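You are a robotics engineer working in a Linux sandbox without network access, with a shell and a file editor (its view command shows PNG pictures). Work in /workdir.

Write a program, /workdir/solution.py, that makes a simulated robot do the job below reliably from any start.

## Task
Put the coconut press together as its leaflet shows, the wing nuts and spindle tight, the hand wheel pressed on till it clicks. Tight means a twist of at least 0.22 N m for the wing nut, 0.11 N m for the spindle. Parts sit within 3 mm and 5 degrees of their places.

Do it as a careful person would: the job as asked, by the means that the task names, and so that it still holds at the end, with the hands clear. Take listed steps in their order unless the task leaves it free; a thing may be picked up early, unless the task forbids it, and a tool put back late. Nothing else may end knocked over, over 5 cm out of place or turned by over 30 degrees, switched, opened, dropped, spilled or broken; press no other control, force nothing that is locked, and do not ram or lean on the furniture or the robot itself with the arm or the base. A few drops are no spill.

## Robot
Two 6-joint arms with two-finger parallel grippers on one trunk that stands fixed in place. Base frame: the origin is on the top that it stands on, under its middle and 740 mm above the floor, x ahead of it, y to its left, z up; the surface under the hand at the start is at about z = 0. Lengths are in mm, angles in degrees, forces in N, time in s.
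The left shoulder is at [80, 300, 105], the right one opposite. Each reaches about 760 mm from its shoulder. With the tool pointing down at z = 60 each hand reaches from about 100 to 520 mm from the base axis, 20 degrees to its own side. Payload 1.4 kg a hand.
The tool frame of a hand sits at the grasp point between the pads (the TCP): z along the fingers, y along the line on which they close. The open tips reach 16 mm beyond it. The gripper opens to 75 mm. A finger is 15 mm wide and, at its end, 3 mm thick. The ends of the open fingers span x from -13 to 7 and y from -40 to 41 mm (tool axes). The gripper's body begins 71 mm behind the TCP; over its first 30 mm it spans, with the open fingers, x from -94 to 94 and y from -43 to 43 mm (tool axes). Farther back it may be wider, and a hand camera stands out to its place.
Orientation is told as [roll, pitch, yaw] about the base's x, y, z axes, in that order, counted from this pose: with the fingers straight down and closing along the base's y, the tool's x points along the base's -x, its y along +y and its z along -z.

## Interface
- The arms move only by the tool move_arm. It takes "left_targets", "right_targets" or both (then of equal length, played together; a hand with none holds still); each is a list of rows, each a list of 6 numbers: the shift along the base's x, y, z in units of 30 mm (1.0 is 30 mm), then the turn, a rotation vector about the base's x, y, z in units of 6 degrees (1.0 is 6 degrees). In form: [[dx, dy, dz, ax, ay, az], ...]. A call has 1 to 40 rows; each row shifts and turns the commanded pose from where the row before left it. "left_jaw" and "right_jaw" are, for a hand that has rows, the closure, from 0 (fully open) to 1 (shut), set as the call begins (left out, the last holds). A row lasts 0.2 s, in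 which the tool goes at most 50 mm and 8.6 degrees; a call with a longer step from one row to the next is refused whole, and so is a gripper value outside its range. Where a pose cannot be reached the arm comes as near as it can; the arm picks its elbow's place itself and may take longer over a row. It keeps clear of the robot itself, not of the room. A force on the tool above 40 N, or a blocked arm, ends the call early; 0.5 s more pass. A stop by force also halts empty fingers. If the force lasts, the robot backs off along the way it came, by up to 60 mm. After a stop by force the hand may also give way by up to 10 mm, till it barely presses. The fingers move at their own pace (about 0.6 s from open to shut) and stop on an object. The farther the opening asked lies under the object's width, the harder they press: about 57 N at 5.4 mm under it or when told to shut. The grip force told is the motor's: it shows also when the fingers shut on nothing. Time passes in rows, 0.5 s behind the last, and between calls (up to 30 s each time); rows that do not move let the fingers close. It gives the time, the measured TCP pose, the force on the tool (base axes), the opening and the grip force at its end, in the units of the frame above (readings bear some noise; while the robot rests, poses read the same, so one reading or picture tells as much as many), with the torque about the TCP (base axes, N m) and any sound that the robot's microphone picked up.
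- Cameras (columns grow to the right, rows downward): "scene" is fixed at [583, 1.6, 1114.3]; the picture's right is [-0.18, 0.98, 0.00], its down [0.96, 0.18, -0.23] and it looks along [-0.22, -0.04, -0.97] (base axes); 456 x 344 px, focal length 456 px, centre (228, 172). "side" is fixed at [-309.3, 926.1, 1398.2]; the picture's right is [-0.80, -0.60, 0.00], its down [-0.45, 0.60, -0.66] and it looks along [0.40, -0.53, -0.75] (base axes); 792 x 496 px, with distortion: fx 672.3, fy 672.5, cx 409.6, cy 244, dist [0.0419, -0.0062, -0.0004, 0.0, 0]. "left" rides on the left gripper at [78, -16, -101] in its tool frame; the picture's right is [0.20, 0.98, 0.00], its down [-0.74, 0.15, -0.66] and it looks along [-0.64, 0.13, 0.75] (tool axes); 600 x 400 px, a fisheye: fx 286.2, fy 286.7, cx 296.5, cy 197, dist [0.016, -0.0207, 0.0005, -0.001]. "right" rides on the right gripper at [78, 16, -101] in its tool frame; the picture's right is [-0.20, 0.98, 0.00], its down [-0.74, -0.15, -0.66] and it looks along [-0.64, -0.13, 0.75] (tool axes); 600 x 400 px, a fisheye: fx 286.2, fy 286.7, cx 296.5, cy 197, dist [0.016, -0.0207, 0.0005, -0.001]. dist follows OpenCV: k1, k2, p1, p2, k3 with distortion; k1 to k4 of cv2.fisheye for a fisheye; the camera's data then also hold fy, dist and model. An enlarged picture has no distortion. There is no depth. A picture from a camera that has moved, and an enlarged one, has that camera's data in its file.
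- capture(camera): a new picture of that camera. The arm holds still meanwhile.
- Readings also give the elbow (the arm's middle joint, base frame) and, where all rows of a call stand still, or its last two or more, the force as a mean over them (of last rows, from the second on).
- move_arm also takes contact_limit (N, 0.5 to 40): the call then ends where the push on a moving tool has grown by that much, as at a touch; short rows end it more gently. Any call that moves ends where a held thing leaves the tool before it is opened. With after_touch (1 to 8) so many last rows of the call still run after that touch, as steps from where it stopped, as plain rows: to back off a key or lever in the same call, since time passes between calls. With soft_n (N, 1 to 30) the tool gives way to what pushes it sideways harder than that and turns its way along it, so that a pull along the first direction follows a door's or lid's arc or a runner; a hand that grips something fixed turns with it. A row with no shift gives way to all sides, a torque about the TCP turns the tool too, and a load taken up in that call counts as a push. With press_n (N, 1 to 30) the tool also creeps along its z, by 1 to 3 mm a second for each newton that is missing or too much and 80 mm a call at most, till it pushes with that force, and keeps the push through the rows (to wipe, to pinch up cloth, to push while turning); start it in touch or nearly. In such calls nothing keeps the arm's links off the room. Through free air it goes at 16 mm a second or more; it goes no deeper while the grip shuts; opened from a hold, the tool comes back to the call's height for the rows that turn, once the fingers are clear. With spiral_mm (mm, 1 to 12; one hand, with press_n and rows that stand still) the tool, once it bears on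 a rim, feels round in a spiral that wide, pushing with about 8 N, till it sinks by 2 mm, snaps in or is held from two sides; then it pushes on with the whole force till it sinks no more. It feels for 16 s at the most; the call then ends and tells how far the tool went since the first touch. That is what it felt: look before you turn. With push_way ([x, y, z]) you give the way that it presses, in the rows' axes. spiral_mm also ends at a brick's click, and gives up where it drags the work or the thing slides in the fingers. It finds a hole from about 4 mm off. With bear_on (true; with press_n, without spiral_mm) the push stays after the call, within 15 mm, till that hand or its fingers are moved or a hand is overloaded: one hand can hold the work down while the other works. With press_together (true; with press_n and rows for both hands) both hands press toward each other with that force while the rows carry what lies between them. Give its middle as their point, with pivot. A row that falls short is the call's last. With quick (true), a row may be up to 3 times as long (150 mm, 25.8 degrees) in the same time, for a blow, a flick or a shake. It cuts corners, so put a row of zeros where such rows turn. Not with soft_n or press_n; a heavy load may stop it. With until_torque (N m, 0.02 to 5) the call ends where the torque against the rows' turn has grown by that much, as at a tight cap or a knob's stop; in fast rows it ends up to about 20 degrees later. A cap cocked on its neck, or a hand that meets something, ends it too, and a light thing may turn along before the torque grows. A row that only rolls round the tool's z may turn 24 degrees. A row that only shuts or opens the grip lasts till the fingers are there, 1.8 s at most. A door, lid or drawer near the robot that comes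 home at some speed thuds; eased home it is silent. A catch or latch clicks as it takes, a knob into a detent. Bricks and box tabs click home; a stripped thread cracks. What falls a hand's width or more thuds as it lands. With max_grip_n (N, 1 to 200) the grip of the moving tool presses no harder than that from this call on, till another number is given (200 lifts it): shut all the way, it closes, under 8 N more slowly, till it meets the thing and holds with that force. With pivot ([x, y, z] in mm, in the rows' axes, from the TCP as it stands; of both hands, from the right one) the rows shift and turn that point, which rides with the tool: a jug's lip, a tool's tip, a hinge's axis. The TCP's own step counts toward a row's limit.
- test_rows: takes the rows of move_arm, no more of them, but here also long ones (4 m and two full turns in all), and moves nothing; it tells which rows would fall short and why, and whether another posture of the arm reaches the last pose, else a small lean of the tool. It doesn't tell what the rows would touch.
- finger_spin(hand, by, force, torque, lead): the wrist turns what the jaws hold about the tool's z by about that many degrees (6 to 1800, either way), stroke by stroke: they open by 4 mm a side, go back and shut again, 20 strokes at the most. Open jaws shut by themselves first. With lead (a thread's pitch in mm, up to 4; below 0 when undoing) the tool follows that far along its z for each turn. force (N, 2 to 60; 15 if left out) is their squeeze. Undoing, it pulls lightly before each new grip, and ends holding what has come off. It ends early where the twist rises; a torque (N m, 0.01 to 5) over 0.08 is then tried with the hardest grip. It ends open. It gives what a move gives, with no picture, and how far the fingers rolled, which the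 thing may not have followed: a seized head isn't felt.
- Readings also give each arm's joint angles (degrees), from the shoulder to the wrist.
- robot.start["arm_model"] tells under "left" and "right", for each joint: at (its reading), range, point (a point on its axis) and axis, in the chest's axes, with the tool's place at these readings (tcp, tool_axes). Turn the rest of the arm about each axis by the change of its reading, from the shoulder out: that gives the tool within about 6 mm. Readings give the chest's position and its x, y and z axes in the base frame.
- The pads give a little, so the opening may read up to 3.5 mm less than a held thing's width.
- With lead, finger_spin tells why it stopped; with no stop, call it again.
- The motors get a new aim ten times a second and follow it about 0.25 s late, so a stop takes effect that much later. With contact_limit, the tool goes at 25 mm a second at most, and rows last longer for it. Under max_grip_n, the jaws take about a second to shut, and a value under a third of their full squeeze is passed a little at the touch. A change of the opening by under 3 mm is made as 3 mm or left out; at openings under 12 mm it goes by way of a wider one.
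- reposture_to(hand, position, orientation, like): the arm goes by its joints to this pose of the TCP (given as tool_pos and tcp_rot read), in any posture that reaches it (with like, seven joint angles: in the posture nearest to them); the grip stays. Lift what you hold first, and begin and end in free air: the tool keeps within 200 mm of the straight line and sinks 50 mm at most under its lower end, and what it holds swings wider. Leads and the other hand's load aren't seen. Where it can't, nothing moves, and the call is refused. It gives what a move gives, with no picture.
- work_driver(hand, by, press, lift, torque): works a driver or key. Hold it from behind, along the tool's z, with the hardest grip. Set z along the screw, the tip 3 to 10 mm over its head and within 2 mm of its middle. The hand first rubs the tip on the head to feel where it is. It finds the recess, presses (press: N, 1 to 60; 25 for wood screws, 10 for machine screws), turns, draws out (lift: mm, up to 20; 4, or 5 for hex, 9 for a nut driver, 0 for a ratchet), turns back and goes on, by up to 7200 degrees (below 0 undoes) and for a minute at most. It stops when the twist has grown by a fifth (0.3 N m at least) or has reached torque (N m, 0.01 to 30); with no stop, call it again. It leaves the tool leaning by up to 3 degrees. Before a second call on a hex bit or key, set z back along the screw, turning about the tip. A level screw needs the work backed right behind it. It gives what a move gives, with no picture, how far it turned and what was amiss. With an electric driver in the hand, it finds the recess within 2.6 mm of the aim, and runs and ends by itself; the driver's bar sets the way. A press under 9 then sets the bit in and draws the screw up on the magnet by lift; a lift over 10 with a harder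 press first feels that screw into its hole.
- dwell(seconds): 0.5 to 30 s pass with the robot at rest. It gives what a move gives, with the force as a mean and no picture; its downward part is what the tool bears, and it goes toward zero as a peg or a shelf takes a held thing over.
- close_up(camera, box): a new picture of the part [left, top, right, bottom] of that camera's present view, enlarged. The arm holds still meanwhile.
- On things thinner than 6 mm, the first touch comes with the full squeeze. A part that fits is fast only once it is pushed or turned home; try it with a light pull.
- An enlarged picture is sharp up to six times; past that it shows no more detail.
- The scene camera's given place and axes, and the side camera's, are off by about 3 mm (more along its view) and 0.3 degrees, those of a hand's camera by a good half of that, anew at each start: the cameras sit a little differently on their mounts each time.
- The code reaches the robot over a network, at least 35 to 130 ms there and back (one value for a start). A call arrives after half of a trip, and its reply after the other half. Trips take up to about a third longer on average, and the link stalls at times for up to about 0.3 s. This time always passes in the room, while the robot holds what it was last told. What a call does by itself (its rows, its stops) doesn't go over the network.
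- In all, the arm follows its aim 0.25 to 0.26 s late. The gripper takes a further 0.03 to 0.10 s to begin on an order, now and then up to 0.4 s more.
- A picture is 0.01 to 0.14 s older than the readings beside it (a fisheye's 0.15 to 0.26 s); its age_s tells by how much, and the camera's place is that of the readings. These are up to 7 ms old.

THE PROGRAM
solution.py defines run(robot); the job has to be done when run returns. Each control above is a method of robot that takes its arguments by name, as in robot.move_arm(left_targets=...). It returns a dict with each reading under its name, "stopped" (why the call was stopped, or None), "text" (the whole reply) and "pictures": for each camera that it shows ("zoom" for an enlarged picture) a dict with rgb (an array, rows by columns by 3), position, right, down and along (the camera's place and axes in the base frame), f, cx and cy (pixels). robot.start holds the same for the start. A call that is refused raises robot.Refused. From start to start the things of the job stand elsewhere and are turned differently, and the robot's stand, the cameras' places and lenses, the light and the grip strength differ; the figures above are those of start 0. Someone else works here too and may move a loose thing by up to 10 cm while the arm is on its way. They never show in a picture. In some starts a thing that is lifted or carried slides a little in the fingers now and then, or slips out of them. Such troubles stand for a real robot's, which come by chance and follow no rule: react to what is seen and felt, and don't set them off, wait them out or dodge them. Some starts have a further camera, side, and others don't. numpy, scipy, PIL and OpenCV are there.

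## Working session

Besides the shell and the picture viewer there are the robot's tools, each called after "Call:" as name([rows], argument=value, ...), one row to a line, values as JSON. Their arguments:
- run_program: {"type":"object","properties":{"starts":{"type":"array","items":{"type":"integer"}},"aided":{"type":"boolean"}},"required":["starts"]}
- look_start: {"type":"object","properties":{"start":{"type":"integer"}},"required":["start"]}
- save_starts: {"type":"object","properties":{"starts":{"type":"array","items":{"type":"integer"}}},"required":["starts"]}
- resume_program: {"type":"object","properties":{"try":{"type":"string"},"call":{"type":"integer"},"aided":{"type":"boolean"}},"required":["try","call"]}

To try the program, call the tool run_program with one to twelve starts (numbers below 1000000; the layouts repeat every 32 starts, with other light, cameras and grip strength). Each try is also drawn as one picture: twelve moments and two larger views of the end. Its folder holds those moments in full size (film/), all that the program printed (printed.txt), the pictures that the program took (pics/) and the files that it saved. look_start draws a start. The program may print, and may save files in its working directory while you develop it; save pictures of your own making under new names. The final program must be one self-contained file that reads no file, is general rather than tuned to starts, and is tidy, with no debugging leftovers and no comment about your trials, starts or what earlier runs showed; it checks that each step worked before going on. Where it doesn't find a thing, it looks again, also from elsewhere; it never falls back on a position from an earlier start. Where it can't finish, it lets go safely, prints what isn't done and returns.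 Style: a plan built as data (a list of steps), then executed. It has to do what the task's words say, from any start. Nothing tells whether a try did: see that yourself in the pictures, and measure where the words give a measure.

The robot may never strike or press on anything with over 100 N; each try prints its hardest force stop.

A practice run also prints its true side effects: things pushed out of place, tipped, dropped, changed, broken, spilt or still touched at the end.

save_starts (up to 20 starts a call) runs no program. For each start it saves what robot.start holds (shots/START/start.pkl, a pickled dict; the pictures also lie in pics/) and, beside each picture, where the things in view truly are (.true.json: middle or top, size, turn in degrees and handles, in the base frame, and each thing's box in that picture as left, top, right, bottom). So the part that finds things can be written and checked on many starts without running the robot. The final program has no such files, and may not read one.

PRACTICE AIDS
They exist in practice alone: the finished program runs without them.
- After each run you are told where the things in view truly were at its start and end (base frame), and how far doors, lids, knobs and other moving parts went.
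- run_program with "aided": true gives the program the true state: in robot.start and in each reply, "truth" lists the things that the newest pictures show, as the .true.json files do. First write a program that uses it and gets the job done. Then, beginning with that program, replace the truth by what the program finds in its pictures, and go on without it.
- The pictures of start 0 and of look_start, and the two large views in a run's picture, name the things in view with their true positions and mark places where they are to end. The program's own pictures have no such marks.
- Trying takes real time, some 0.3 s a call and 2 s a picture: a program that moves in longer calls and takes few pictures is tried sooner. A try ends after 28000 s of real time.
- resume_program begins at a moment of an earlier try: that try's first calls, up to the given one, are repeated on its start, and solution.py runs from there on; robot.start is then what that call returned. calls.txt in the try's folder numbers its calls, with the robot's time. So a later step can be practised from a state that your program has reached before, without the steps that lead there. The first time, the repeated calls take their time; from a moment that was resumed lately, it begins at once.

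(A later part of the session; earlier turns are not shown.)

Call:
run_program(starts=[232,233,234,235,236,237,238,239,240,241,245,257], aided=false)

```text
start 232: the program ran to its end; ended at 1628 s after 1061 calls; force stops 0; side effects: none; picture: runs/048_start232/film.png
truly, at the start (base frame, mm): press stand middle [412.0, -47.0, 91.0], turned -85.0 degrees; drip pan middle [269.0, 198.0, 10.0], turned -84.0 degrees; sieve disc middle [282.0, 362.0, 11.0], turned 81.0 degrees; pulp bag middle [479.0, 291.0, 33.0], turned -77.0 degrees; press cylinder middle [463.0, 156.0, 44.0], turned -92.0 degrees; piston middle [205.0, -181.0, 23.0], turned -79.0 degrees; crossbar middle [528.0, -368.0, 11.0], turned 169.0 degrees; enamel beaker middle [535.0, -470.0, 19.0], turned -179.0 degrees; wing nut middle [166.0, -323.0, 12.0], turned -11.0 degrees; wing nut middle [401.0, -231.0, 12.0], turned 111.0 degrees; spindle middle [480.0, -280.0, 12.0], turned -103.0 degrees; hand wheel middle [398.0, -470.0, 13.0], turned 47.0 degrees; spindle block middle [310.0, -360.0, 14.0], turned 90.0 degrees; cross divider middle [340.0, 466.0, 35.0], turned 0.0 degrees; locking peg middle [510.0, 475.0, 46.0], turned 90.0 degrees; end wall middle [340.0, 508.0, 35.0], turned 0.0 degrees
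truly, at the end (base frame, mm): press stand middle [412.0, -47.0, 91.0], turned -85.0 degrees; drip pan middle [423.0, -47.0, 62.0], turned -85.0 degrees; sieve disc middle [440.0, -45.0, 67.0], turned 11.0 degrees; pulp bag middle [439.0, -46.0, 94.0], turned -150.0 degrees; press cylinder middle [439.0, -47.0, 100.0], turned -68.0 degrees; piston middle [439.0, -47.0, 130.0], turned -137.0 degrees; crossbar middle [438.0, -45.0, 167.0], turned -86.0 degrees; enamel beaker middle [337.0, -53.0, 27.0], turned -159.0 degrees; wing nut middle [432.0, 44.0, 180.0], turned -129.0 degrees; wing nut middle [446.0, -135.0, 180.0], turned 35.0 degrees; spindle middle [438.0, -45.0, 193.0], turned -160.0 degrees; hand wheel middle [438.0, -45.0, 233.0], turned 57.0 degrees; cross divider middle [340.0, 550.0, 35.0], turned 0.0 degrees; end wall middle [340.0, 508.0, 35.0], turned 0.0 degrees; spindle block middle [310.0, -360.0, 14.0], turned 90.0 degrees; cross divider middle [340.0, 466.0, 35.0], turned 0.0 degrees
truly, parts that move: floor fan vanes turns from 0 (shut) to 180 (open) degrees: 0 at the start, 0 to 0 on the way, 0 at the end
piston: the piston is not in the hand as it was
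The press is put together.

start 233: the program ran to its end; ended at 1460 s after 939 calls; force stops 0; side effects: none; picture: runs/048_start233/film.png
truly, at the start (base frame, mm): press stand middle [338.0, -273.0, 91.0], turned -93.0 degrees; drip pan middle [277.0, -62.0, 10.0], turned -83.0 degrees; sieve disc middle [156.0, 97.0, 11.0], turned 36.0 degrees; pulp bag middle [504.0, 122.0, 33.0], turned -92.0 degrees; press cylinder middle [363.0, 93.0, 44.0], turned -89.0 degrees; piston middle [409.0, -506.0, 23.0], turned 89.0 degrees; crossbar middle [516.0, -517.0, 11.0], turned -90.0 degrees; enamel beaker middle [242.0, -465.0, 19.0], turned -35.0 degrees; wing nut middle [651.0, -466.0, 12.0], turned 28.0 degrees; wing nut middle [395.0, -594.0, 12.0], turned -35.0 degrees; spindle middle [145.0, -531.0, 12.0], turned -180.0 degrees; hand wheel middle [313.0, -682.0, 13.0], turned -162.0 degrees; end wall middle [340.0, 308.0, 35.0], turned 0.0 degrees; cross divider middle [340.0, 266.0, 35.0], turned 0.0 degrees; cross divider middle [340.0, 350.0, 35.0], turned 0.0 degrees; locking peg middle [510.0, 275.0, 46.0], turned 90.0 degrees
truly, at the end (base frame, mm): press stand middle [338.0, -273.0, 91.0], turned -93.0 degrees; drip pan middle [348.0, -274.0, 62.0], turned -93.0 degrees; sieve disc middle [365.0, -275.0, 67.0], turned -162.0 degrees; pulp bag middle [364.0, -275.0, 94.0], turned 174.0 degrees; press cylinder middle [364.0, -275.0, 100.0], turned -137.0 degrees; piston middle [363.0, -274.0, 130.0], turned 54.0 degrees; crossbar middle [365.0, -274.0, 167.0], turned -93.0 degrees; enamel beaker middle [261.0, -269.0, 27.0], turned -53.0 degrees; wing nut middle [360.0, -364.0, 180.0], turned -3.0 degrees; wing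 nut middle [369.0, -184.0, 180.0], turned 27.0 degrees; spindle middle [365.0, -274.0, 193.0], turned 176.0 degrees; hand wheel middle [365.0, -274.0, 233.0], turned -162.0 degrees; end wall middle [340.0, 434.0, 35.0], turned 0.0 degrees; cross divider middle [340.0, 392.0, 35.0], turned 0.0 degrees; press leaflet middle [618.0, -178.0, 133.0], turned -94.0 degrees; cross divider middle [340.0, 350.0, 35.0], turned 0.0 degrees
truly, parts that move: floor fan vanes turns from 0 (shut) to 180 (open) degrees: 0 at the start, 0 to 0 on the way, 0 at the end
pan: things are not as they were at the pan
The press is put together.

start 234: the program ran to its end; ended at 1623 s after 1025 calls; force stops 0; side effects: none; picture: runs/048_start234/film.png
truly, at the start (base frame, mm): press stand middle [333.0, -149.0, 91.0], turned -11.0 degrees; drip pan middle [319.0, 65.0, 10.0], turned -90.0 degrees; sieve disc middle [152.0, 191.0, 11.0], turned -53.0 degrees; pulp bag middle [504.0, 271.0, 33.0], turned -173.0 degrees; press cylinder middle [465.0, 123.0, 44.0], turned -91.0 degrees; piston middle [263.0, -351.0, 23.0], turned -109.0 degrees; crossbar middle [580.0, -455.0, 11.0], turned -52.0 degrees; enamel beaker middle [419.0, -439.0, 19.0], turned 5.0 degrees; wing nut middle [578.0, -577.0, 12.0], turned 179.0 degrees; wing nut middle [424.0, -311.0, 12.0], turned 163.0 degrees; spindle middle [190.0, -546.0, 12.0], turned 178.0 degrees; hand wheel middle [397.0, -525.0, 13.0], turned -124.0 degrees; cross divider middle [340.0, 366.0, 35.0], turned 0.0 degrees; locking peg middle [510.0, 375.0, 46.0], turned 90.0 degrees; end wall middle [340.0, 408.0, 35.0], turned 0.0 degrees; locking peg middle [510.0, 425.0, 46.0], turned 90.0 degrees
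truly, at the end (base frame, mm): press stand middle [332.0, -149.0, 91.0], turned -11.0 degrees; drip pan middle [336.0, -138.0, 62.0], turned -12.0 degrees; sieve disc middle [340.0, -121.0, 67.0], turned -110.0 degrees; pulp bag middle [339.0, -122.0, 94.0], turned 131.0 degrees; press cylinder middle [339.0, -123.0, 100.0], turned -60.0 degrees; piston middle [339.0, -122.0, 130.0], turned -96.0 degrees; crossbar middle [338.0, -123.0, 167.0], turned -11.0 degrees; enamel beaker middle [318.0, -224.0, 27.0], turned 66.0 degrees; wing nut middle [426.0, -140.0, 180.0], turned -162.0 degrees; wing nut middle [249.0, -106.0, 180.0], turned -143.0 degrees; spindle middle [338.0, -123.0, 194.0], turned -85.0 degrees; hand wheel middle [338.0, -123.0, 233.0], turned -159.0 degrees; end wall middle [340.0, 534.0, 35.0], turned 0.0 degrees; cross divider middle [340.0, 492.0, 35.0], turned 0.0 degrees; cross divider middle [340.0, 450.0, 35.0], turned 0.0 degrees; end wall middle [340.0, 408.0, 35.0], turned 0.0 degrees
truly, parts that move: floor fan vanes turns from 0 (shut) to 180 (open) degrees: 0 at the start, 0 to 0 on the way, 0 at the end
The press is put together.

start 235: the program ran to its end; ended at 1478 s after 996 calls; force stops 0; side effects: none; picture: runs/048_start235/film.png
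truly, at the start (base frame, mm): press stand middle [368.0, -256.0, 91.0], turned -90.0 degrees; drip pan middle [217.0, -50.0, 10.0], turned -85.0 degrees; sieve disc middle [253.0, 157.0, 11.0], turned -2.0 degrees; pulp bag middle [414.0, 152.0, 33.0], turned -10.0 degrees; press cylinder middle [510.0, 13.0, 44.0], turned 169.0 degrees; piston middle [121.0, -475.0, 23.0], turned 44.0 degrees; crossbar middle [474.0, -667.0, 11.0], turned -9.0 degrees; enamel beaker middle [328.0, -445.0, 19.0], turned -142.0 degrees; wing nut middle [437.0, -429.0, 12.0], turned -5.0 degrees; wing nut middle [397.0, -583.0, 12.0], turned 164.0 degrees; spindle middle [176.0, -206.0, 12.0], turned 157.0 degrees; hand wheel middle [642.0, -603.0, 13.0], turned 34.0 degrees; end wall middle [340.0, 308.0, 35.0], turned 0.0 degrees; cross divider middle [340.0, 266.0, 35.0], turned 0.0 degrees; cross divider middle [340.0, 350.0, 35.0], turned 0.0 degrees; locking peg middle [510.0, 275.0, 46.0], turned 90.0 degrees
truly, at the end (base frame, mm): press stand middle [368.0, -256.0, 91.0], turned -90.0 degrees; drip pan middle [378.0, -256.0, 62.0], turned -89.0 degrees; sieve disc middle [394.0, -256.0, 67.0], turned 178.0 degrees; pulp bag middle [394.0, -255.0, 94.0], turned -89.0 degrees; press cylinder middle [394.0, -255.0, 100.0], turned 92.0 degrees; piston middle [395.0, -255.0, 130.0], turned 16.0 degrees; crossbar middle [395.0, -255.0, 167.0], turned 90.0 degrees; enamel beaker middle [292.0, -256.0, 27.0], turned -141.0 degrees; wing nut middle [395.0, -346.0, 180.0], turned -28.0 degrees; wing nut middle [394.0, -166.0, 180.0], turned -167.0 degrees; spindle middle [395.0, -255.0, 194.0], turned 163.0 degrees; hand wheel middle [395.0, -255.0, 233.0], turned -7.0 degrees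; press leaflet middle [608.0, -290.0, 133.0], turned -89.0 degrees; end wall middle [340.0, 434.0, 35.0], turned 0.0 degrees; cross divider middle [340.0, 392.0, 35.0], turned 0.0 degrees; grooved board middle [375.0, 655.0, 23.0], turned -90.0 degrees
bag: the arm was stopped: stopped in row 6 (right hand): the held thing left the tool; the commanded pose is now the measured one
The press is put together.

start 236: the program ran to its end; ended at 1479 s after 941 calls; force stops 0; side effects: none; picture: runs/048_start236/film.png
truly, at the start (base frame, mm): press stand middle [238.0, 5.0, 91.0], turned -3.0 degrees; drip pan middle [269.0, 226.0, 10.0], turned -102.0 degrees; sieve disc middle [230.0, 384.0, 11.0], turned -109.0 degrees; pulp bag middle [505.0, 365.0, 33.0], turned -60.0 degrees; press cylinder middle [437.0, 177.0, 44.0], turned -81.0 degrees; piston middle [169.0, -189.0, 23.0], turned -147.0 degrees; crossbar middle [545.0, -327.0, 11.0], turned 44.0 degrees; enamel beaker middle [376.0, -223.0, 19.0], turned 37.0 degrees; wing nut middle [375.0, -309.0, 12.0], turned 103.0 degrees; wing nut middle [284.0, -222.0, 12.0], turned -120.0 degrees; spindle middle [394.0, -411.0, 12.0], turned 131.0 degrees; hand wheel middle [185.0, -314.0, 13.0], turned 179.0 degrees; spindle block middle [260.0, -310.0, 14.0], turned 90.0 degrees; locking peg middle [460.0, 525.0, 46.0], turned 90.0 degrees; cross divider middle [290.0, 516.0, 35.0], turned 0.0 degrees; locking peg middle [460.0, 575.0, 46.0], turned 90.0 degrees
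truly, at the end (base frame, mm): press stand middle [238.0, 5.0, 91.0], turned -3.0 degrees; drip pan middle [239.0, 16.0, 62.0], turned -3.0 degrees; sieve disc middle [240.0, 31.0, 67.0], turned -142.0 degrees; pulp bag middle [239.0, 32.0, 94.0], turned -89.0 degrees; press cylinder middle [240.0, 31.0, 100.0], turned -73.0 degrees; piston middle [240.0, 31.0, 130.0], turned 156.0 degrees; crossbar middle [239.0, 33.0, 167.0], turned -3.0 degrees; enamel beaker middle [234.0, -71.0, 27.0], turned 106.0 degrees; wing nut middle [149.0, 37.0, 180.0], turned -94.0 degrees; wing nut middle [329.0, 27.0, 180.0], turned -124.0 degrees; spindle middle [239.0, 33.0, 193.0], turned -95.0 degrees; hand wheel middle [239.0, 33.0, 233.0], turned -169.0 degrees; cross divider middle [290.0, 516.0, 35.0], turned 0.0 degrees; end wall middle [290.0, 558.0, 35.0], turned 0.0 degrees; cross divider middle [290.0, 600.0, 35.0], turned 0.0 degrees; cross divider middle [290.0, 642.0, 35.0], turned 0.0 degrees
beaker: things are not as they were at the beaker
wheel: the arm was stopped: stopped in row 35 (right hand): the arm was blocked (arm near the robot's body); the commanded pose is now the measured one
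The press is put together.

start 237: the program ran to its end; ended at 1417 s after 950 calls; force stops 0; side effects: none; picture: runs/048_start237/film.png
truly, at the start (base frame, mm): press stand middle [207.0, -100.0, 91.0], turned -14.0 degrees; drip pan middle [156.0, 129.0, 10.0], turned -82.0 degrees; sieve disc middle [302.0, 300.0, 11.0], turned -70.0 degrees; pulp bag middle [539.0, 224.0, 33.0], turned -34.0 degrees; press cylinder middle [339.0, 113.0, 44.0], turned -98.0 degrees; piston middle [200.0, -305.0, 23.0], turned -90.0 degrees; crossbar middle [398.0, -195.0, 11.0], turned -97.0 degrees; enamel beaker middle [318.0, -319.0, 19.0], turned -35.0 degrees; wing nut middle [70.0, -466.0, 12.0], turned -7.0 degrees; wing nut middle [357.0, -518.0, 12.0], turned 71.0 degrees; spindle middle [314.0, -411.0, 12.0], turned -103.0 degrees; hand wheel middle [468.0, -365.0, 13.0], turned -70.0 degrees; locking peg middle [410.0, 425.0, 46.0], turned 90.0 degrees; locking peg middle [410.0, 475.0, 46.0], turned 90.0 degrees; cross divider middle [240.0, 416.0, 35.0], turned 0.0 degrees; peg holder middle [410.0, 500.0, 24.0], turned -90.0 degrees
truly, at the end (base frame, mm): press stand middle [207.0, -100.0, 91.0], turned -14.0 degrees; drip pan middle [209.0, -90.0, 62.0], turned -14.0 degrees; sieve disc middle [213.0, -75.0, 67.0], turned 168.0 degrees; pulp bag middle [212.0, -75.0, 94.0], turned -155.0 degrees; press cylinder middle [213.0, -75.0, 100.0], turned -63.0 degrees; piston middle [213.0, -74.0, 130.0], turned -132.0 degrees; crossbar middle [213.0, -74.0, 167.0], turned -14.0 degrees; enamel beaker middle [187.0, -174.0, 27.0], turned 57.0 degrees; wing nut middle [300.0, -97.0, 180.0], turned 48.0 degrees; wing nut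 middle [126.0, -53.0, 180.0], turned -104.0 degrees; spindle middle [213.0, -74.0, 193.0], turned -104.0 degrees; hand wheel middle [213.0, -74.0, 233.0], turned 12.0 degrees; locking peg middle [410.0, 525.0, 46.0], turned 90.0 degrees; locking peg middle [410.0, 475.0, 46.0], turned 90.0 degrees; locking peg middle [410.0, 575.0, 46.0], turned 90.0 degrees; cross divider middle [240.0, 542.0, 35.0], turned 0.0 degrees
bag: things are not as they were at the bag
The press is put together.

start 238: the program ran to its end; ended at 1631 s after 981 calls; force stops 0; side effects: none; picture: runs/048_start238/film.png
truly, at the start (base frame, mm): press stand middle [338.0, 52.0, 91.0], turned -93.0 degrees; drip pan middle [226.0, 288.0, 10.0], turned 95.0 degrees; sieve disc middle [168.0, 456.0, 11.0], turned 62.0 degrees; pulp bag middle [476.0, 451.0, 33.0], turned -124.0 degrees; press cylinder middle [393.0, 302.0, 44.0], turned -102.0 degrees; piston middle [118.0, -102.0, 23.0], turned -112.0 degrees; crossbar middle [592.0, -250.0, 11.0], turned -107.0 degrees; enamel beaker middle [383.0, -133.0, 19.0], turned -89.0 degrees; wing nut middle [337.0, -227.0, 12.0], turned -141.0 degrees; wing nut middle [472.0, -236.0, 12.0], turned 11.0 degrees; spindle middle [129.0, 78.0, 12.0], turned 89.0 degrees; hand wheel middle [146.0, -360.0, 13.0], turned 103.0 degrees; spindle block middle [260.0, -260.0, 14.0], turned 90.0 degrees; press leaflet middle [597.0, 92.0, 133.0], turned -90.0 degrees; locking peg middle [460.0, 575.0, 46.0], turned 90.0 degrees; cross divider middle [290.0, 566.0, 35.0], turned 0.0 degrees
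truly, at the end (base frame, mm): press stand middle [338.0, 52.0, 91.0], turned -93.0 degrees; drip pan middle [348.0, 51.0, 62.0], turned -93.0 degrees; press cylinder middle [365.0, 50.0, 100.0], turned -104.0 degrees; piston middle [364.0, 51.0, 130.0], turned 36.0 degrees; crossbar middle [364.0, 50.0, 167.0], turned -93.0 degrees; enamel beaker middle [262.0, 56.0, 27.0], turned -77.0 degrees; wing nut middle [369.0, 140.0, 180.0], turned -21.0 degrees; wing nut middle [359.0, -39.0, 180.0], turned 14.0 degrees; spindle middle [364.0, 50.0, 193.0], turned -68.0 degrees; hand wheel middle [364.0, 50.0, 233.0], turned -83.0 degrees; cross divider middle [290.0, 566.0, 35.0], turned 0.0 degrees; end wall middle [290.0, 608.0, 35.0], turned 0.0 degrees; cross divider middle [290.0, 650.0, 35.0], turned 0.0 degrees; locking peg middle [460.0, 575.0, 46.0], turned 90.0 degrees; cross divider middle [290.0, 692.0, 35.0], turned 0.0 degrees; locking peg middle [460.0, 625.0, 46.0], turned 90.0 degrees
truly, parts that move: floor fan vanes turns from 0 (shut) to 180 (open) degrees: 0 at the start, 0 to 0 on the way, 0 at the end
spindle: the arm was stopped: stopped in row 7 (left hand): the held thing left the tool; the commanded pose is now the measured one
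The press is put together.

start 239: the program ran to its end; ended at 1400 s after 895 calls; force stops 0; side effects: none; picture: runs/048_start239/film.png
truly, at the start (base frame, mm): press stand middle [314.0, -16.0, 91.0], turned -92.0 degrees; drip pan middle [236.0, 212.0, 10.0], turned 177.0 degrees; sieve disc middle [177.0, 388.0, 11.0], turned -15.0 degrees; pulp bag middle [446.0, 410.0, 33.0], turned -69.0 degrees; press cylinder middle [400.0, 276.0, 44.0], turned 163.0 degrees; piston middle [358.0, -375.0, 23.0], turned -89.0 degrees; crossbar middle [480.0, -280.0, 11.0], turned -90.0 degrees; enamel beaker middle [419.0, -188.0, 19.0], turned -177.0 degrees; wing nut middle [536.0, -246.0, 12.0], turned -166.0 degrees; wing nut middle [49.0, -123.0, 12.0], turned 31.0 degrees; spindle middle [359.0, -290.0, 12.0], turned -129.0 degrees; hand wheel middle [221.0, -394.0, 13.0], turned 2.0 degrees; spindle block middle [260.0, -310.0, 14.0], turned 90.0 degrees; locking peg middle [460.0, 525.0, 46.0], turned 90.0 degrees; cross divider middle [290.0, 516.0, 35.0], turned 0.0 degrees; locking peg middle [460.0, 575.0, 46.0], turned 90.0 degrees
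truly, at the end (base frame, mm): press stand middle [314.0, -16.0, 91.0], turned -92.0 degrees; drip pan middle [325.0, -17.0, 62.0], turned -91.0 degrees; sieve disc middle [341.0, -18.0, 67.0], turned 179.0 degrees; pulp bag middle [340.0, -16.0, 94.0], turned -131.0 degrees; press cylinder middle [341.0, -18.0, 100.0], turned -169.0 degrees; piston middle [340.0, -17.0, 130.0], turned -65.0 degrees; crossbar middle [340.0, -17.0, 167.0], turned -92.0 degrees; enamel beaker middle [237.0, -14.0, 27.0], turned -14.0 degrees; wing nut middle [343.0, 73.0, 180.0], turned -124.0 degrees; wing nut middle [338.0, -107.0, 180.0], turned 31.0 degrees; spindle middle [340.0, -17.0, 193.0], turned -121.0 degrees; hand wheel middle [340.0, -17.0, 233.0], turned -2.0 degrees; cross divider middle [290.0, 516.0, 35.0], turned 0.0 degrees; end wall middle [290.0, 558.0, 35.0], turned 0.0 degrees; cross divider middle [290.0, 600.0, 35.0], turned 0.0 degrees; locking peg middle [460.0, 525.0, 46.0], turned 90.0 degrees
The press is put together.

start 240: the program ran to its end; ended at 1728 s after 1069 calls; force stops 0; side effects: none; picture: runs/048_start240/film.png
truly, at the start (base frame, mm): press stand middle [355.0, 57.0, 91.0], turned 97.0 degrees; drip pan middle [312.0, 298.0, 10.0], turned -90.0 degrees; sieve disc middle [292.0, 444.0, 11.0], turned -11.0 degrees; pulp bag middle [459.0, 431.0, 33.0], turned -171.0 degrees; press cylinder middle [479.0, 305.0, 44.0], turned -77.0 degrees; piston middle [151.0, -119.0, 23.0], turned 37.0 degrees; crossbar middle [589.0, -258.0, 11.0], turned 172.0 degrees; enamel beaker middle [303.0, -204.0, 19.0], turned 0.0 degrees; wing nut middle [170.0, -262.0, 12.0], turned -51.0 degrees; wing nut middle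 [471.0, -117.0, 12.0], turned 93.0 degrees; spindle middle [394.0, -265.0, 12.0], turned 64.0 degrees; hand wheel middle [200.0, -334.0, 13.0], turned 6.0 degrees; spindle block middle [355.0, -292.0, 14.0], turned 80.0 degrees; cross divider middle [340.0, 566.0, 35.0], turned 0.0 degrees; locking peg middle [510.0, 575.0, 46.0], turned 90.0 degrees; press leaflet middle [644.0, 75.0, 133.0], turned -90.0 degrees
truly, at the end (base frame, mm): press stand middle [355.0, 57.0, 91.0], turned 97.0 degrees; drip pan middle [344.0, 55.0, 62.0], turned 97.0 degrees; press cylinder middle [329.0, 53.0, 100.0], turned -63.0 degrees; piston middle [329.0, 54.0, 130.0], turned 118.0 degrees; crossbar middle [328.0, 53.0, 167.0], turned -83.0 degrees; enamel beaker middle [432.0, 66.0, 27.0], turned 22.0 degrees; wing nut middle [340.0, -36.0, 180.0], turned 52.0 degrees; wing nut middle [318.0, 143.0, 180.0], turned 66.0 degrees; spindle middle [328.0, 53.0, 193.0], turned -143.0 degrees; hand wheel middle [328.0, 53.0, 233.0], turned 127.0 degrees; spindle block middle [355.0, -292.0, 14.0], turned 80.0 degrees; cross divider middle [340.0, 566.0, 35.0], turned 0.0 degrees; end wall middle [340.0, 608.0, 35.0], turned 0.0 degrees; cross divider middle [340.0, 650.0, 35.0], turned 0.0 degrees; floor fan vanes middle [268.0, -682.0, 250.0], turned to 0.0 degrees (shut 0.0, open 180.0); cross divider middle [340.0, 692.0, 35.0], turned 0.0 degrees
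truly, parts that move: floor fan vanes turns from 0 (shut) to 180 (open) degrees: 0 at the start, 0 to 0 on the way, 0 at the end
pan: the hand cannot get to the pan this way
second nut: the arm was stopped: stopped in row 7 (right hand): the held thing left the tool; the commanded pose is now the measured one
The press is put together.

start 241: the program ran to its end; ended at 1585 s after 990 calls; force stops 0; side effects: none; picture: runs/048_start241/film.png
truly, at the start (base frame, mm): press stand middle [384.0, 40.0, 91.0], turned -84.0 degrees; drip pan middle [239.0, 282.0, 10.0], turned 96.0 degrees; sieve disc middle [287.0, 465.0, 11.0], turned -87.0 degrees; pulp bag middle [478.0, 280.0, 33.0], turned 75.0 degrees; press cylinder middle [502.0, 412.0, 44.0], turned -129.0 degrees; piston middle [150.0, -60.0, 23.0], turned -72.0 degrees; crossbar middle [613.0, -224.0, 11.0], turned 26.0 degrees; enamel beaker middle [413.0, -149.0, 19.0], turned -41.0 degrees; wing nut middle [303.0, -335.0, 12.0], turned 5.0 degrees; wing nut middle [448.0, -269.0, 12.0], turned 104.0 degrees; spindle middle [177.0, -195.0, 12.0], turned 140.0 degrees; hand wheel middle [262.0, -169.0, 13.0], turned 53.0 degrees; spindle block middle [310.0, -260.0, 14.0], turned 90.0 degrees; cross divider middle [340.0, 566.0, 35.0], turned 0.0 degrees; locking peg middle [510.0, 575.0, 46.0], turned 90.0 degrees; press leaflet middle [644.0, 75.0, 133.0], turned -90.0 degrees
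truly, at the end (base frame, mm): press stand middle [384.0, 40.0, 91.0], turned -84.0 degrees; drip pan middle [395.0, 41.0, 62.0], turned -84.0 degrees; sieve disc middle [411.0, 43.0, 67.0], turned -156.0 degrees; pulp bag middle [410.0, 43.0, 94.0], turned 4.0 degrees; press cylinder middle [410.0, 42.0, 100.0], turned -155.0 degrees; piston middle [411.0, 43.0, 130.0], turned 40.0 degrees; crossbar middle [410.0, 43.0, 167.0], turned 96.0 degrees; enamel beaker middle [308.0, 32.0, 27.0], turned -51.0 degrees; wing nut middle [401.0, 132.0, 180.0], turned -38.0 degrees; wing nut middle [420.0, -47.0, 180.0], turned -158.0 degrees; spindle middle [410.0, 43.0, 193.0], turned -70.0 degrees; hand wheel middle [410.0, 43.0, 233.0], turned 55.0 degrees; cross divider middle [340.0, 566.0, 35.0], turned 0.0 degrees; end wall middle [340.0, 608.0, 35.0], turned 0.0 degrees; cross divider middle [340.0, 650.0, 35.0], turned 0.0 degrees; spindle block middle [310.0, -260.0, 14.0], turned 90.0 degrees
truly, parts that move: floor fan vanes turns from 0 (shut) to 180 (open) degrees: 0 at the start, 0 to 0 on the way, 0 at the end
spindle: the right arm fell short
The press is put together.

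start 245: the program ran to its end; ended at 1449 s after 981 calls; force stops 0; side effects: none; picture: runs/048_start245/film.png
truly, at the start (base frame, mm): press stand middle [387.0, -174.0, 91.0], turned -178.0 degrees; drip pan middle [310.0, 44.0, 10.0], turned -79.0 degrees; sieve disc middle [108.0, 115.0, 11.0], turned -42.0 degrees; pulp bag middle [477.0, 227.0, 33.0], turned -176.0 degrees; press cylinder middle [483.0, 42.0, 44.0], turned -96.0 degrees; piston middle [194.0, -384.0, 23.0], turned -152.0 degrees; crossbar middle [605.0, -490.0, 11.0], turned -110.0 degrees; enamel beaker middle [406.0, -362.0, 19.0], turned 13.0 degrees; wing nut middle [514.0, -581.0, 12.0], turned -65.0 degrees; wing nut middle [343.0, -512.0, 12.0], turned -168.0 degrees; spindle middle [322.0, -427.0, 12.0], turned 161.0 degrees; hand wheel middle [444.0, -550.0, 13.0], turned -173.0 degrees; cross divider middle [340.0, 366.0, 35.0], turned 0.0 degrees; locking peg middle [510.0, 375.0, 46.0], turned 90.0 degrees; end wall middle [340.0, 408.0, 35.0], turned 0.0 degrees; locking peg middle [510.0, 425.0, 46.0], turned 90.0 degrees
truly, at the end (base frame, mm): press stand middle [387.0, -174.0, 91.0], turned -178.0 degrees; drip pan middle [388.0, -184.0, 62.0], turned -179.0 degrees; sieve disc middle [388.0, -199.0, 67.0], turned -100.0 degrees; pulp bag middle [388.0, -200.0, 94.0], turned 126.0 degrees; press cylinder middle [389.0, -200.0, 100.0], turned -160.0 degrees; piston middle [389.0, -200.0, 130.0], turned -61.0 degrees; crossbar middle [388.0, -200.0, 167.0], turned 2.0 degrees; enamel beaker middle [384.0, -97.0, 27.0], turned 105.0 degrees; wing nut middle [478.0, -197.0, 180.0], turned 2.0 degrees; wing nut middle [298.0, -203.0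, 180.0], turned -163.0 degrees; spindle middle [388.0, -200.0, 193.0], turned -119.0 degrees; hand wheel middle [388.0, -200.0, 233.0], turned -88.0 degrees; end wall middle [340.0, 534.0, 35.0], turned 0.0 degrees; cross divider middle [340.0, 492.0, 35.0], turned 0.0 degrees; cross divider middle [340.0, 450.0, 35.0], turned 0.0 degrees; spindle block middle [375.0, -447.0, 14.0], turned 92.0 degrees
truly, parts that move: floor fan vanes turns from 0 (shut) to 180 (open) degrees: 0 at the start, 0 to 0 on the way, 0 at the end
cylinder: things are not as they were at the cylinder
The press is put together.

start 257: the program ran to its end; ended at 1701 s after 1071 calls; force stops 0; side effects: none; picture: runs/048_start257/film.png
truly, at the start (base frame, mm): press stand middle [359.0, -235.0, 91.0], turned 1.0 degrees; drip pan middle [176.0, 46.0, 10.0], turned -80.0 degrees; sieve disc middle [378.0, 128.0, 11.0], turned 137.0 degrees; pulp bag middle [531.0, 163.0, 33.0], turned -134.0 degrees; press cylinder middle [353.0, -39.0, 44.0], turned -82.0 degrees; piston middle [368.0, -446.0, 23.0], turned 14.0 degrees; crossbar middle [575.0, -543.0, 11.0], turned -58.0 degrees; enamel beaker middle [64.0, -440.0, 19.0], turned -15.0 degrees; wing nut middle [141.0, -329.0, 12.0], turned -13.0 degrees; wing nut middle [294.0, -581.0, 12.0], turned 90.0 degrees; spindle middle [426.0, -588.0, 12.0], turned -89.0 degrees; hand wheel middle [177.0, -591.0, 13.0], turned 21.0 degrees; locking peg middle [460.0, 325.0, 46.0], turned 90.0 degrees; cross divider middle [290.0, 316.0, 35.0], turned 0.0 degrees; end wall middle [290.0, 358.0, 35.0], turned 0.0 degrees; peg holder middle [460.0, 400.0, 24.0], turned -90.0 degrees
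truly, at the end (base frame, mm): press stand middle [359.0, -235.0, 91.0], turned 1.0 degrees; drip pan middle [360.0, -225.0, 62.0], turned 1.0 degrees; press cylinder middle [359.0, -208.0, 100.0], turned -55.0 degrees; piston middle [359.0, -208.0, 130.0], turned 44.0 degrees; crossbar middle [359.0, -208.0, 167.0], turned 1.0 degrees; enamel beaker middle [359.0, -311.0, 27.0], turned -14.0 degrees; wing nut middle [269.0, -209.0, 180.0], turned -150.0 degrees; wing nut middle [449.0, -207.0, 180.0], turned -177.0 degrees; spindle middle [359.0, -208.0, 193.0], turned -166.0 degrees; hand wheel middle [359.0, -208.0, 233.0], turned 50.0 degrees; end wall middle [290.0, 484.0, 35.0], turned 0.0 degrees; cross divider middle [290.0, 442.0, 35.0], turned 0.0 degrees; cross divider middle [290.0, 400.0, 35.0], turned 0.0 degrees; locking peg middle [460.0, 475.0, 46.0], turned 90.0 degrees; locking peg middle [460.0, 425.0, 46.0], turned 90.0 degrees; press leaflet middle [594.0, -175.0, 133.0], turned -90.0 degrees
truly, parts that move: floor fan vanes turns from 0 (shut) to 180 (open) degrees: 0 at the start, 0 to 0 on the way, 0 at the end
second nut: the right arm fell short
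second nut: the arm was stopped: stopped in row 6 (right hand): the held thing left the tool; the commanded pose is now the measured one
second nut: the hand cannot get to the second nut this way
second nut: the hand cannot get to the second nut this way
second nut: the hand cannot get to the second nut this way
second nut: the hand cannot get to the second nut this way
The press is put together.
```

```bash
cd /workdir && cmp solution.py dev/final_v3.py && echo same && ls runs | grep '^048' && cat dev/ends44.py | head -80 && ls runs/048_start234
```

```text
same
048_start232
048_start233
048_start234
048_start235
048_start236
048_start237
048_start238
048_start239
048_start240
048_start241
048_start245
048_start257
import re
src=open('/workdir/dev/ends43.py').read()
D='''D={
208:dict(stand=(355,57,97),pan=(344,56,97),cyl=(328,54),piston=(328,54),bar=(329,54,-83),beaker=(432,66),n1=(318,143),n2=(340,-36),sp=(329,54)),
209:dict(stand=(384,40,-84),pan=(396,41,-84),sieve=(412,43),bag=(411,43),cyl=(412,43),piston=(411,43),bar=(411,43,96),beaker=(309,32),n1=(401,132),n2=(420,-47),sp=(411,43)),
210:dict(stand=(324,98,-91),pan=(334,99,-91),sieve=(351,98),bag=(351,98),cyl=(350,98),piston=(350,98),bar=(350,98,-91),beaker=(248,99),n1=(350,8),n2=(351,188),sp=(350,98)),
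211:dict(stand=(365,57,-92),pan=(376,56,-92),sieve=(393,55),bag=(393,55),cyl=(392,55),piston=(392,56),bar=(392,55,88),beaker=(289,60),n1=(388,-34),n2=(395,146),sp=(392,55)),
212:dict(stand=(314,-46,171),pan=(312,-57,171),sieve=(309,-73),bag=(310,-72),cyl=(309,-72),piston=(310,-72),bar=(310,-72,171),beaker=(326,30),n1=(221,-59),n2=(399,-86),sp=(310,-72)),
214:dict(stand=(287,-99,-172),pan=(288,-109,-172),sieve=(290,-125),bag=(291,-125),cyl=(291,-126),piston=(290,-125),bar=(291,-126,8),beaker=(277,-23),n1=(380,-112),n2=(202,-138),sp=(291,-126)),
215:dict(stand=(304,-65,0),pan=(306,-54,3),sieve=(306,-38),bag=(306,-39),cyl=(305,-37),piston=(304,-37),bar=(303,-39,-179),beaker=(304,-142),n1=(394,-38),n2=(214,-40),sp=(303,-39)),
216:dict(stand=(397,-106,-103),pan=(407,-109,-103),sieve=(423,-113),bag=(424,-113),cyl=(423,-112),piston=(423,-112),bar=(422,-112,76),beaker=(323,-89),n1=(444,-24),n2=(402,-200),sp=(422,-112)),
217:dict(stand=(268,86,-178),pan=(268,76,-179),sieve=(268,59),bag=(268,59),cyl=(268,60),piston=(269,59),bar=(268,60,2),beaker=(266,163),n1=(358,62),n2=(179,57),sp=(268,60)),
218:dict(stand=(277,-12,-89),pan=(288,-13,-89),sieve=(304,-12),bag=(304,-11),cyl=(304,-13),piston=(303,-12),bar=(304,-11,91),beaker=(200,-14),n1=(305,-102),n2=(303,78),sp=(304,-11)),
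219:dict(stand=(413,-36,-90),pan=(423,-36,-90),sieve=(438,-35),bag=(438,-36),cyl=(439,-36),piston=(439,-36),bar=(439,-35,90),beaker=(337,-35),n1=(440,54),n2=(439,-126),sp=(439,-35)),
}
'''
exec('import numpy as np\n'+D+src[src.index('for s,d in'):])
calls.txt
film
film.png
pics
printed.txt
solution.py
```

```bash
cd /workdir && for d in runs/048_start*; do echo "== $d"; cat $d/printed.txt | tail -25; done
```

```text
== runs/048_start232
piston: the piston is not in the hand as it was
The press is put together.
== runs/048_start233
pan: things are not as they were at the pan
The press is put together.
== runs/048_start234
The press is put together.
== runs/048_start235
bag: the arm was stopped: stopped in row 6 (right hand): the held thing left the tool; the commanded pose is now the measured one
The press is put together.
== runs/048_start236
beaker: things are not as they were at the beaker
wheel: the arm was stopped: stopped in row 35 (right hand): the arm was blocked (arm near the robot's body); the commanded pose is now the measured one
The press is put together.
== runs/048_start237
bag: things are not as they were at the bag
The press is put together.
== runs/048_start238
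spindle: the arm was stopped: stopped in row 7 (left hand): the held thing left the tool; the commanded pose is now the measured one
The press is put together.
== runs/048_start239
The press is put together.
== runs/048_start240
pan: the hand cannot get to the pan this way
second nut: the arm was stopped: stopped in row 7 (right hand): the held thing left the tool; the commanded pose is now the measured one
The press is put together.
== runs/048_start241
spindle: the right arm fell short
The press is put together.
== runs/048_start245
cylinder: things are not as they were at the cylinder
The press is put together.
== runs/048_start257
second nut: the right arm fell short
second nut: the arm was stopped: stopped in row 6 (right hand): the held thing left the tool; the commanded pose is now the measured one
second nut: the hand cannot get to the second nut this way
second nut: the hand cannot get to the second nut this way
second nut: the hand cannot get to the second nut this way
second nut: the hand cannot get to the second nut this way
The press is put together.
```

View /workdir/runs/048_start234/film.png

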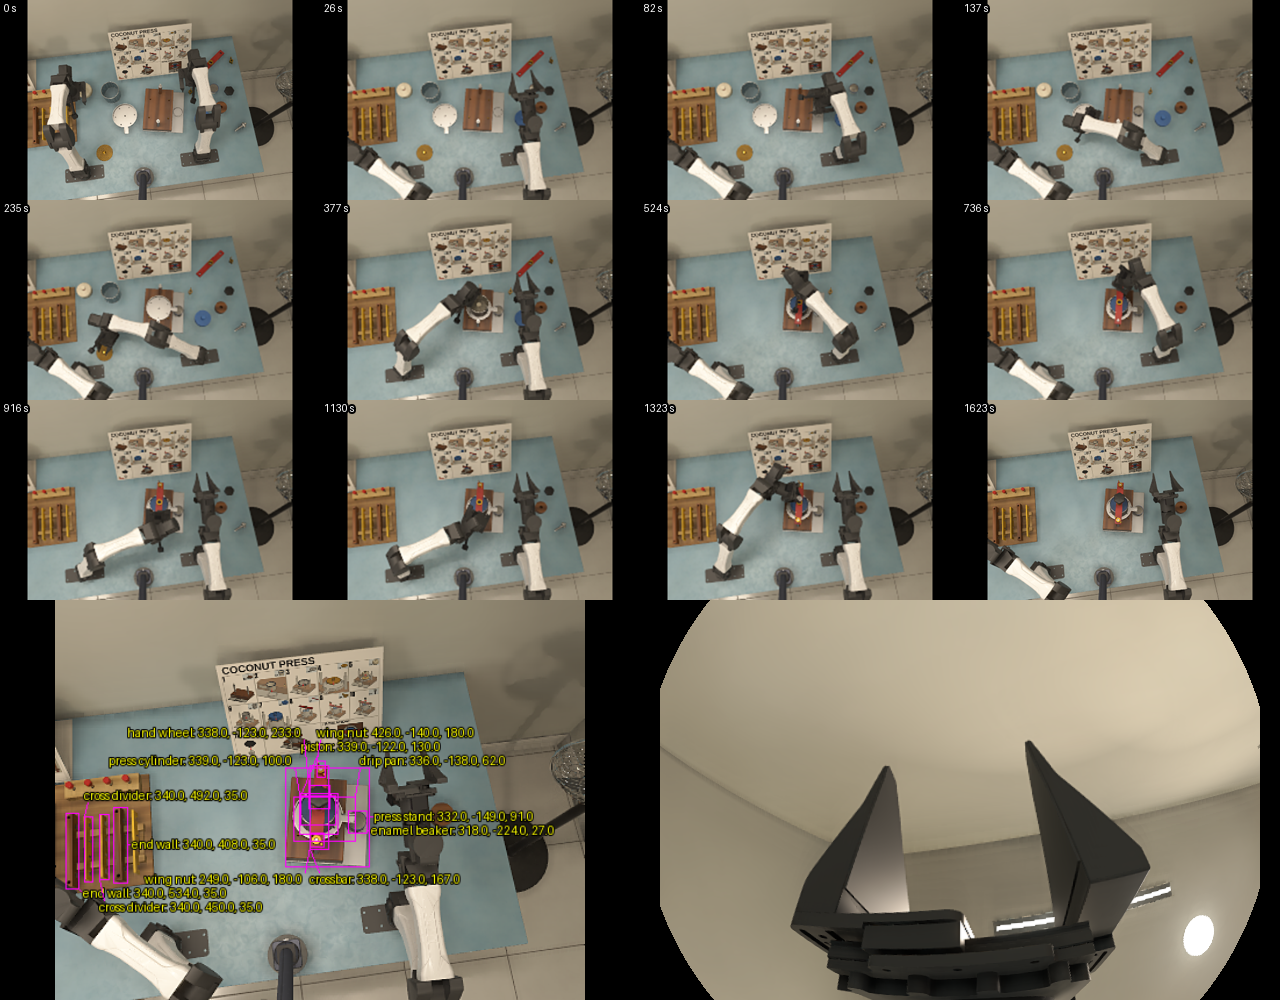

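View /workdir/runs/048_start257/film.png

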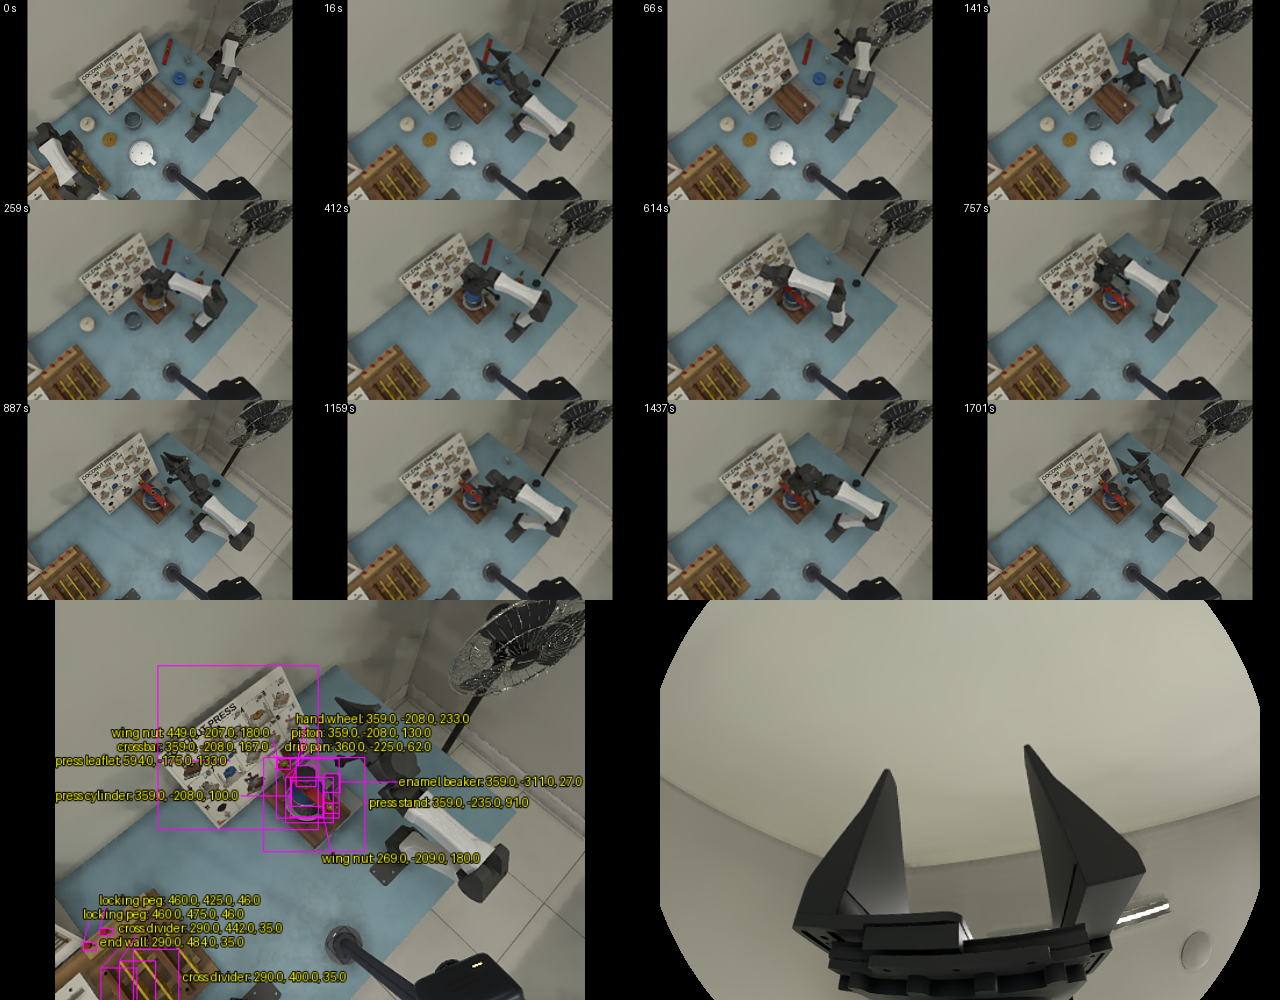

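```bash
cd /workdir && cat dev/ends43.py | tail -25; ls runs/048_start234/film; tail -5 runs/048_start234/calls.txt | cut -c1-250
```

```text
import numpy as np
D={
196:dict(stand=(341,-133,-93),pan=(352,-133,-93),sieve=(369,-133),bag=(368,-134),cyl=(368,-133),piston=(368,-134),bar=(369,-135,-93),beaker=(265,-129),n1=(373,-44),n2=(363,-224),sp=(369,-135)),
197:dict(stand=(332,38,96),pan=(321,37,95),sieve=(305,36),bag=(305,36),cyl=(305,36),piston=(305,35),bar=(305,36,-84),beaker=(408,46),n1=(314,-54),n2=(297,125),sp=(305,36)),
198:dict(stand=(319,37,-100),pan=(328,36,-101),sieve=(345,34),bag=(345,33),cyl=(345,33),piston=(344,33),bar=(345,33,-100),beaker=(243,51),n1=(329,-56),n2=(360,121),sp=(345,33)),
199:dict(stand=(356,-253,101),pan=(346,-254,101),sieve=(331,-258),bag=(330,-258),cyl=(331,-257),piston=(330,-257),bar=(331,-258,-79),beaker=(431,-238),n1=(347,-346),n2=(313,-169),sp=(331,-258)),
200:dict(stand=(412,-47,-85),pan=(424,-46,-86),sieve=(439,-44),bag=(439,-45),cyl=(439,-46),piston=(439,-45),bar=(438,-45,-85),beaker=(336,-53),n1=(431,44),n2=(446,-135),sp=(438,-45)),
201:dict(stand=(338,-273,-93),pan=(348,-274,-93),sieve=(365,-275),bag=(365,-275),cyl=(364,-275),piston=(364,-275),bar=(364,-274,-93),beaker=(261,-269),n1=(360,-364),n2=(369,-184),sp=(364,-274)),
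202:dict(stand=(332,-149,-11),pan=(335,-139,-11),bag=(338,-122),cyl=(337,-123),piston=(338,-122),bar=(338,-123,-11),beaker=(317,-224),n1=(426,-140),n2=(249,-106),sp=(338,-123)),
203:dict(stand=(367,-256,-89),pan=(377,-257,-89),cyl=(394,-256),piston=(393,-256),bar=(394,-256,91),beaker=(291,-257),n1=(395,-346),n2=(392,-166),sp=(394,-256)),
204:dict(stand=(237,6,-3),pan=(238,17,-3),bag=(238,32),cyl=(239,33),piston=(238,33),bar=(239,32,-3),beaker=(233,-70),n1=(329,27),n2=(149,37),sp=(239,32)),
205:dict(stand=(207,-100,-14),pan=(209,-91,-13),sieve=(213,-76),bag=(213,-76),cyl=(213,-77),piston=(212,-76),bar=(213,-74,-14),beaker=(188,-174),n1=(300,-97),n2=(126,-53),sp=(213,-74)),
206:dict(stand=(338,52,-93),pan=(348,51,-93),sieve=(365,50),bag=(365,50),cyl=(364,50),piston=(364,50),bar=(365,50,-93),beaker=(262,56),n1=(359,-39),n2=(369,140),sp=(365,50)),
207:dict(stand=(314,-16,-92),pan=(324,-16,-91),sieve=(340,-17),bag=(341,-16),cyl=(341,-16),piston=(341,-17),bar=(340,-17,-92),beaker=(238,-14),n1=(343,73),n2=(338,-107),sp=(340,-17)),
}
for s,d in D.items():
    a=np.radians(d['stand'][2]); ex=np.array([np.cos(a),np.sin(a)]); ey=np.array([-np.sin(a),np.cos(a)])
    axis=(np.array(d['n1'])+d['n2']+d['sp']+np.array(d['stand'][:2])+26.5*ey)/4
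    place=dict(pan=axis-16*ey,beaker=axis-102.7*ey)
    out=[]
    for k in ('beaker','pan','sieve','bag','cyl','piston','bar','sp'):
        if k in d: out.append('%s %.1f'%(k,np.linalg.norm(np.array(d[k][:2])-place.get(k,axis))))
    print(s,' '.join(out),'| pan yaw',d['pan'][2]-d['stand'][2],'bar yaw',(d['bar'][2]-d['stand'][2]+90)%180-90)
00_0s.png
01_26s.png
02_82s.png
03_137s.png
04_235s.png
05_377s.png
06_524s.png
07_736s.png
08_916s.png
09_1130s.png
10_1323s.png
11_1623s.png
1021 1613.5 s move_arm
1022 1615.6 s move_arm
1023 1616.8 s move_arm
1024 1618.9 s move_arm
1025 1623.0 s move_arm
```

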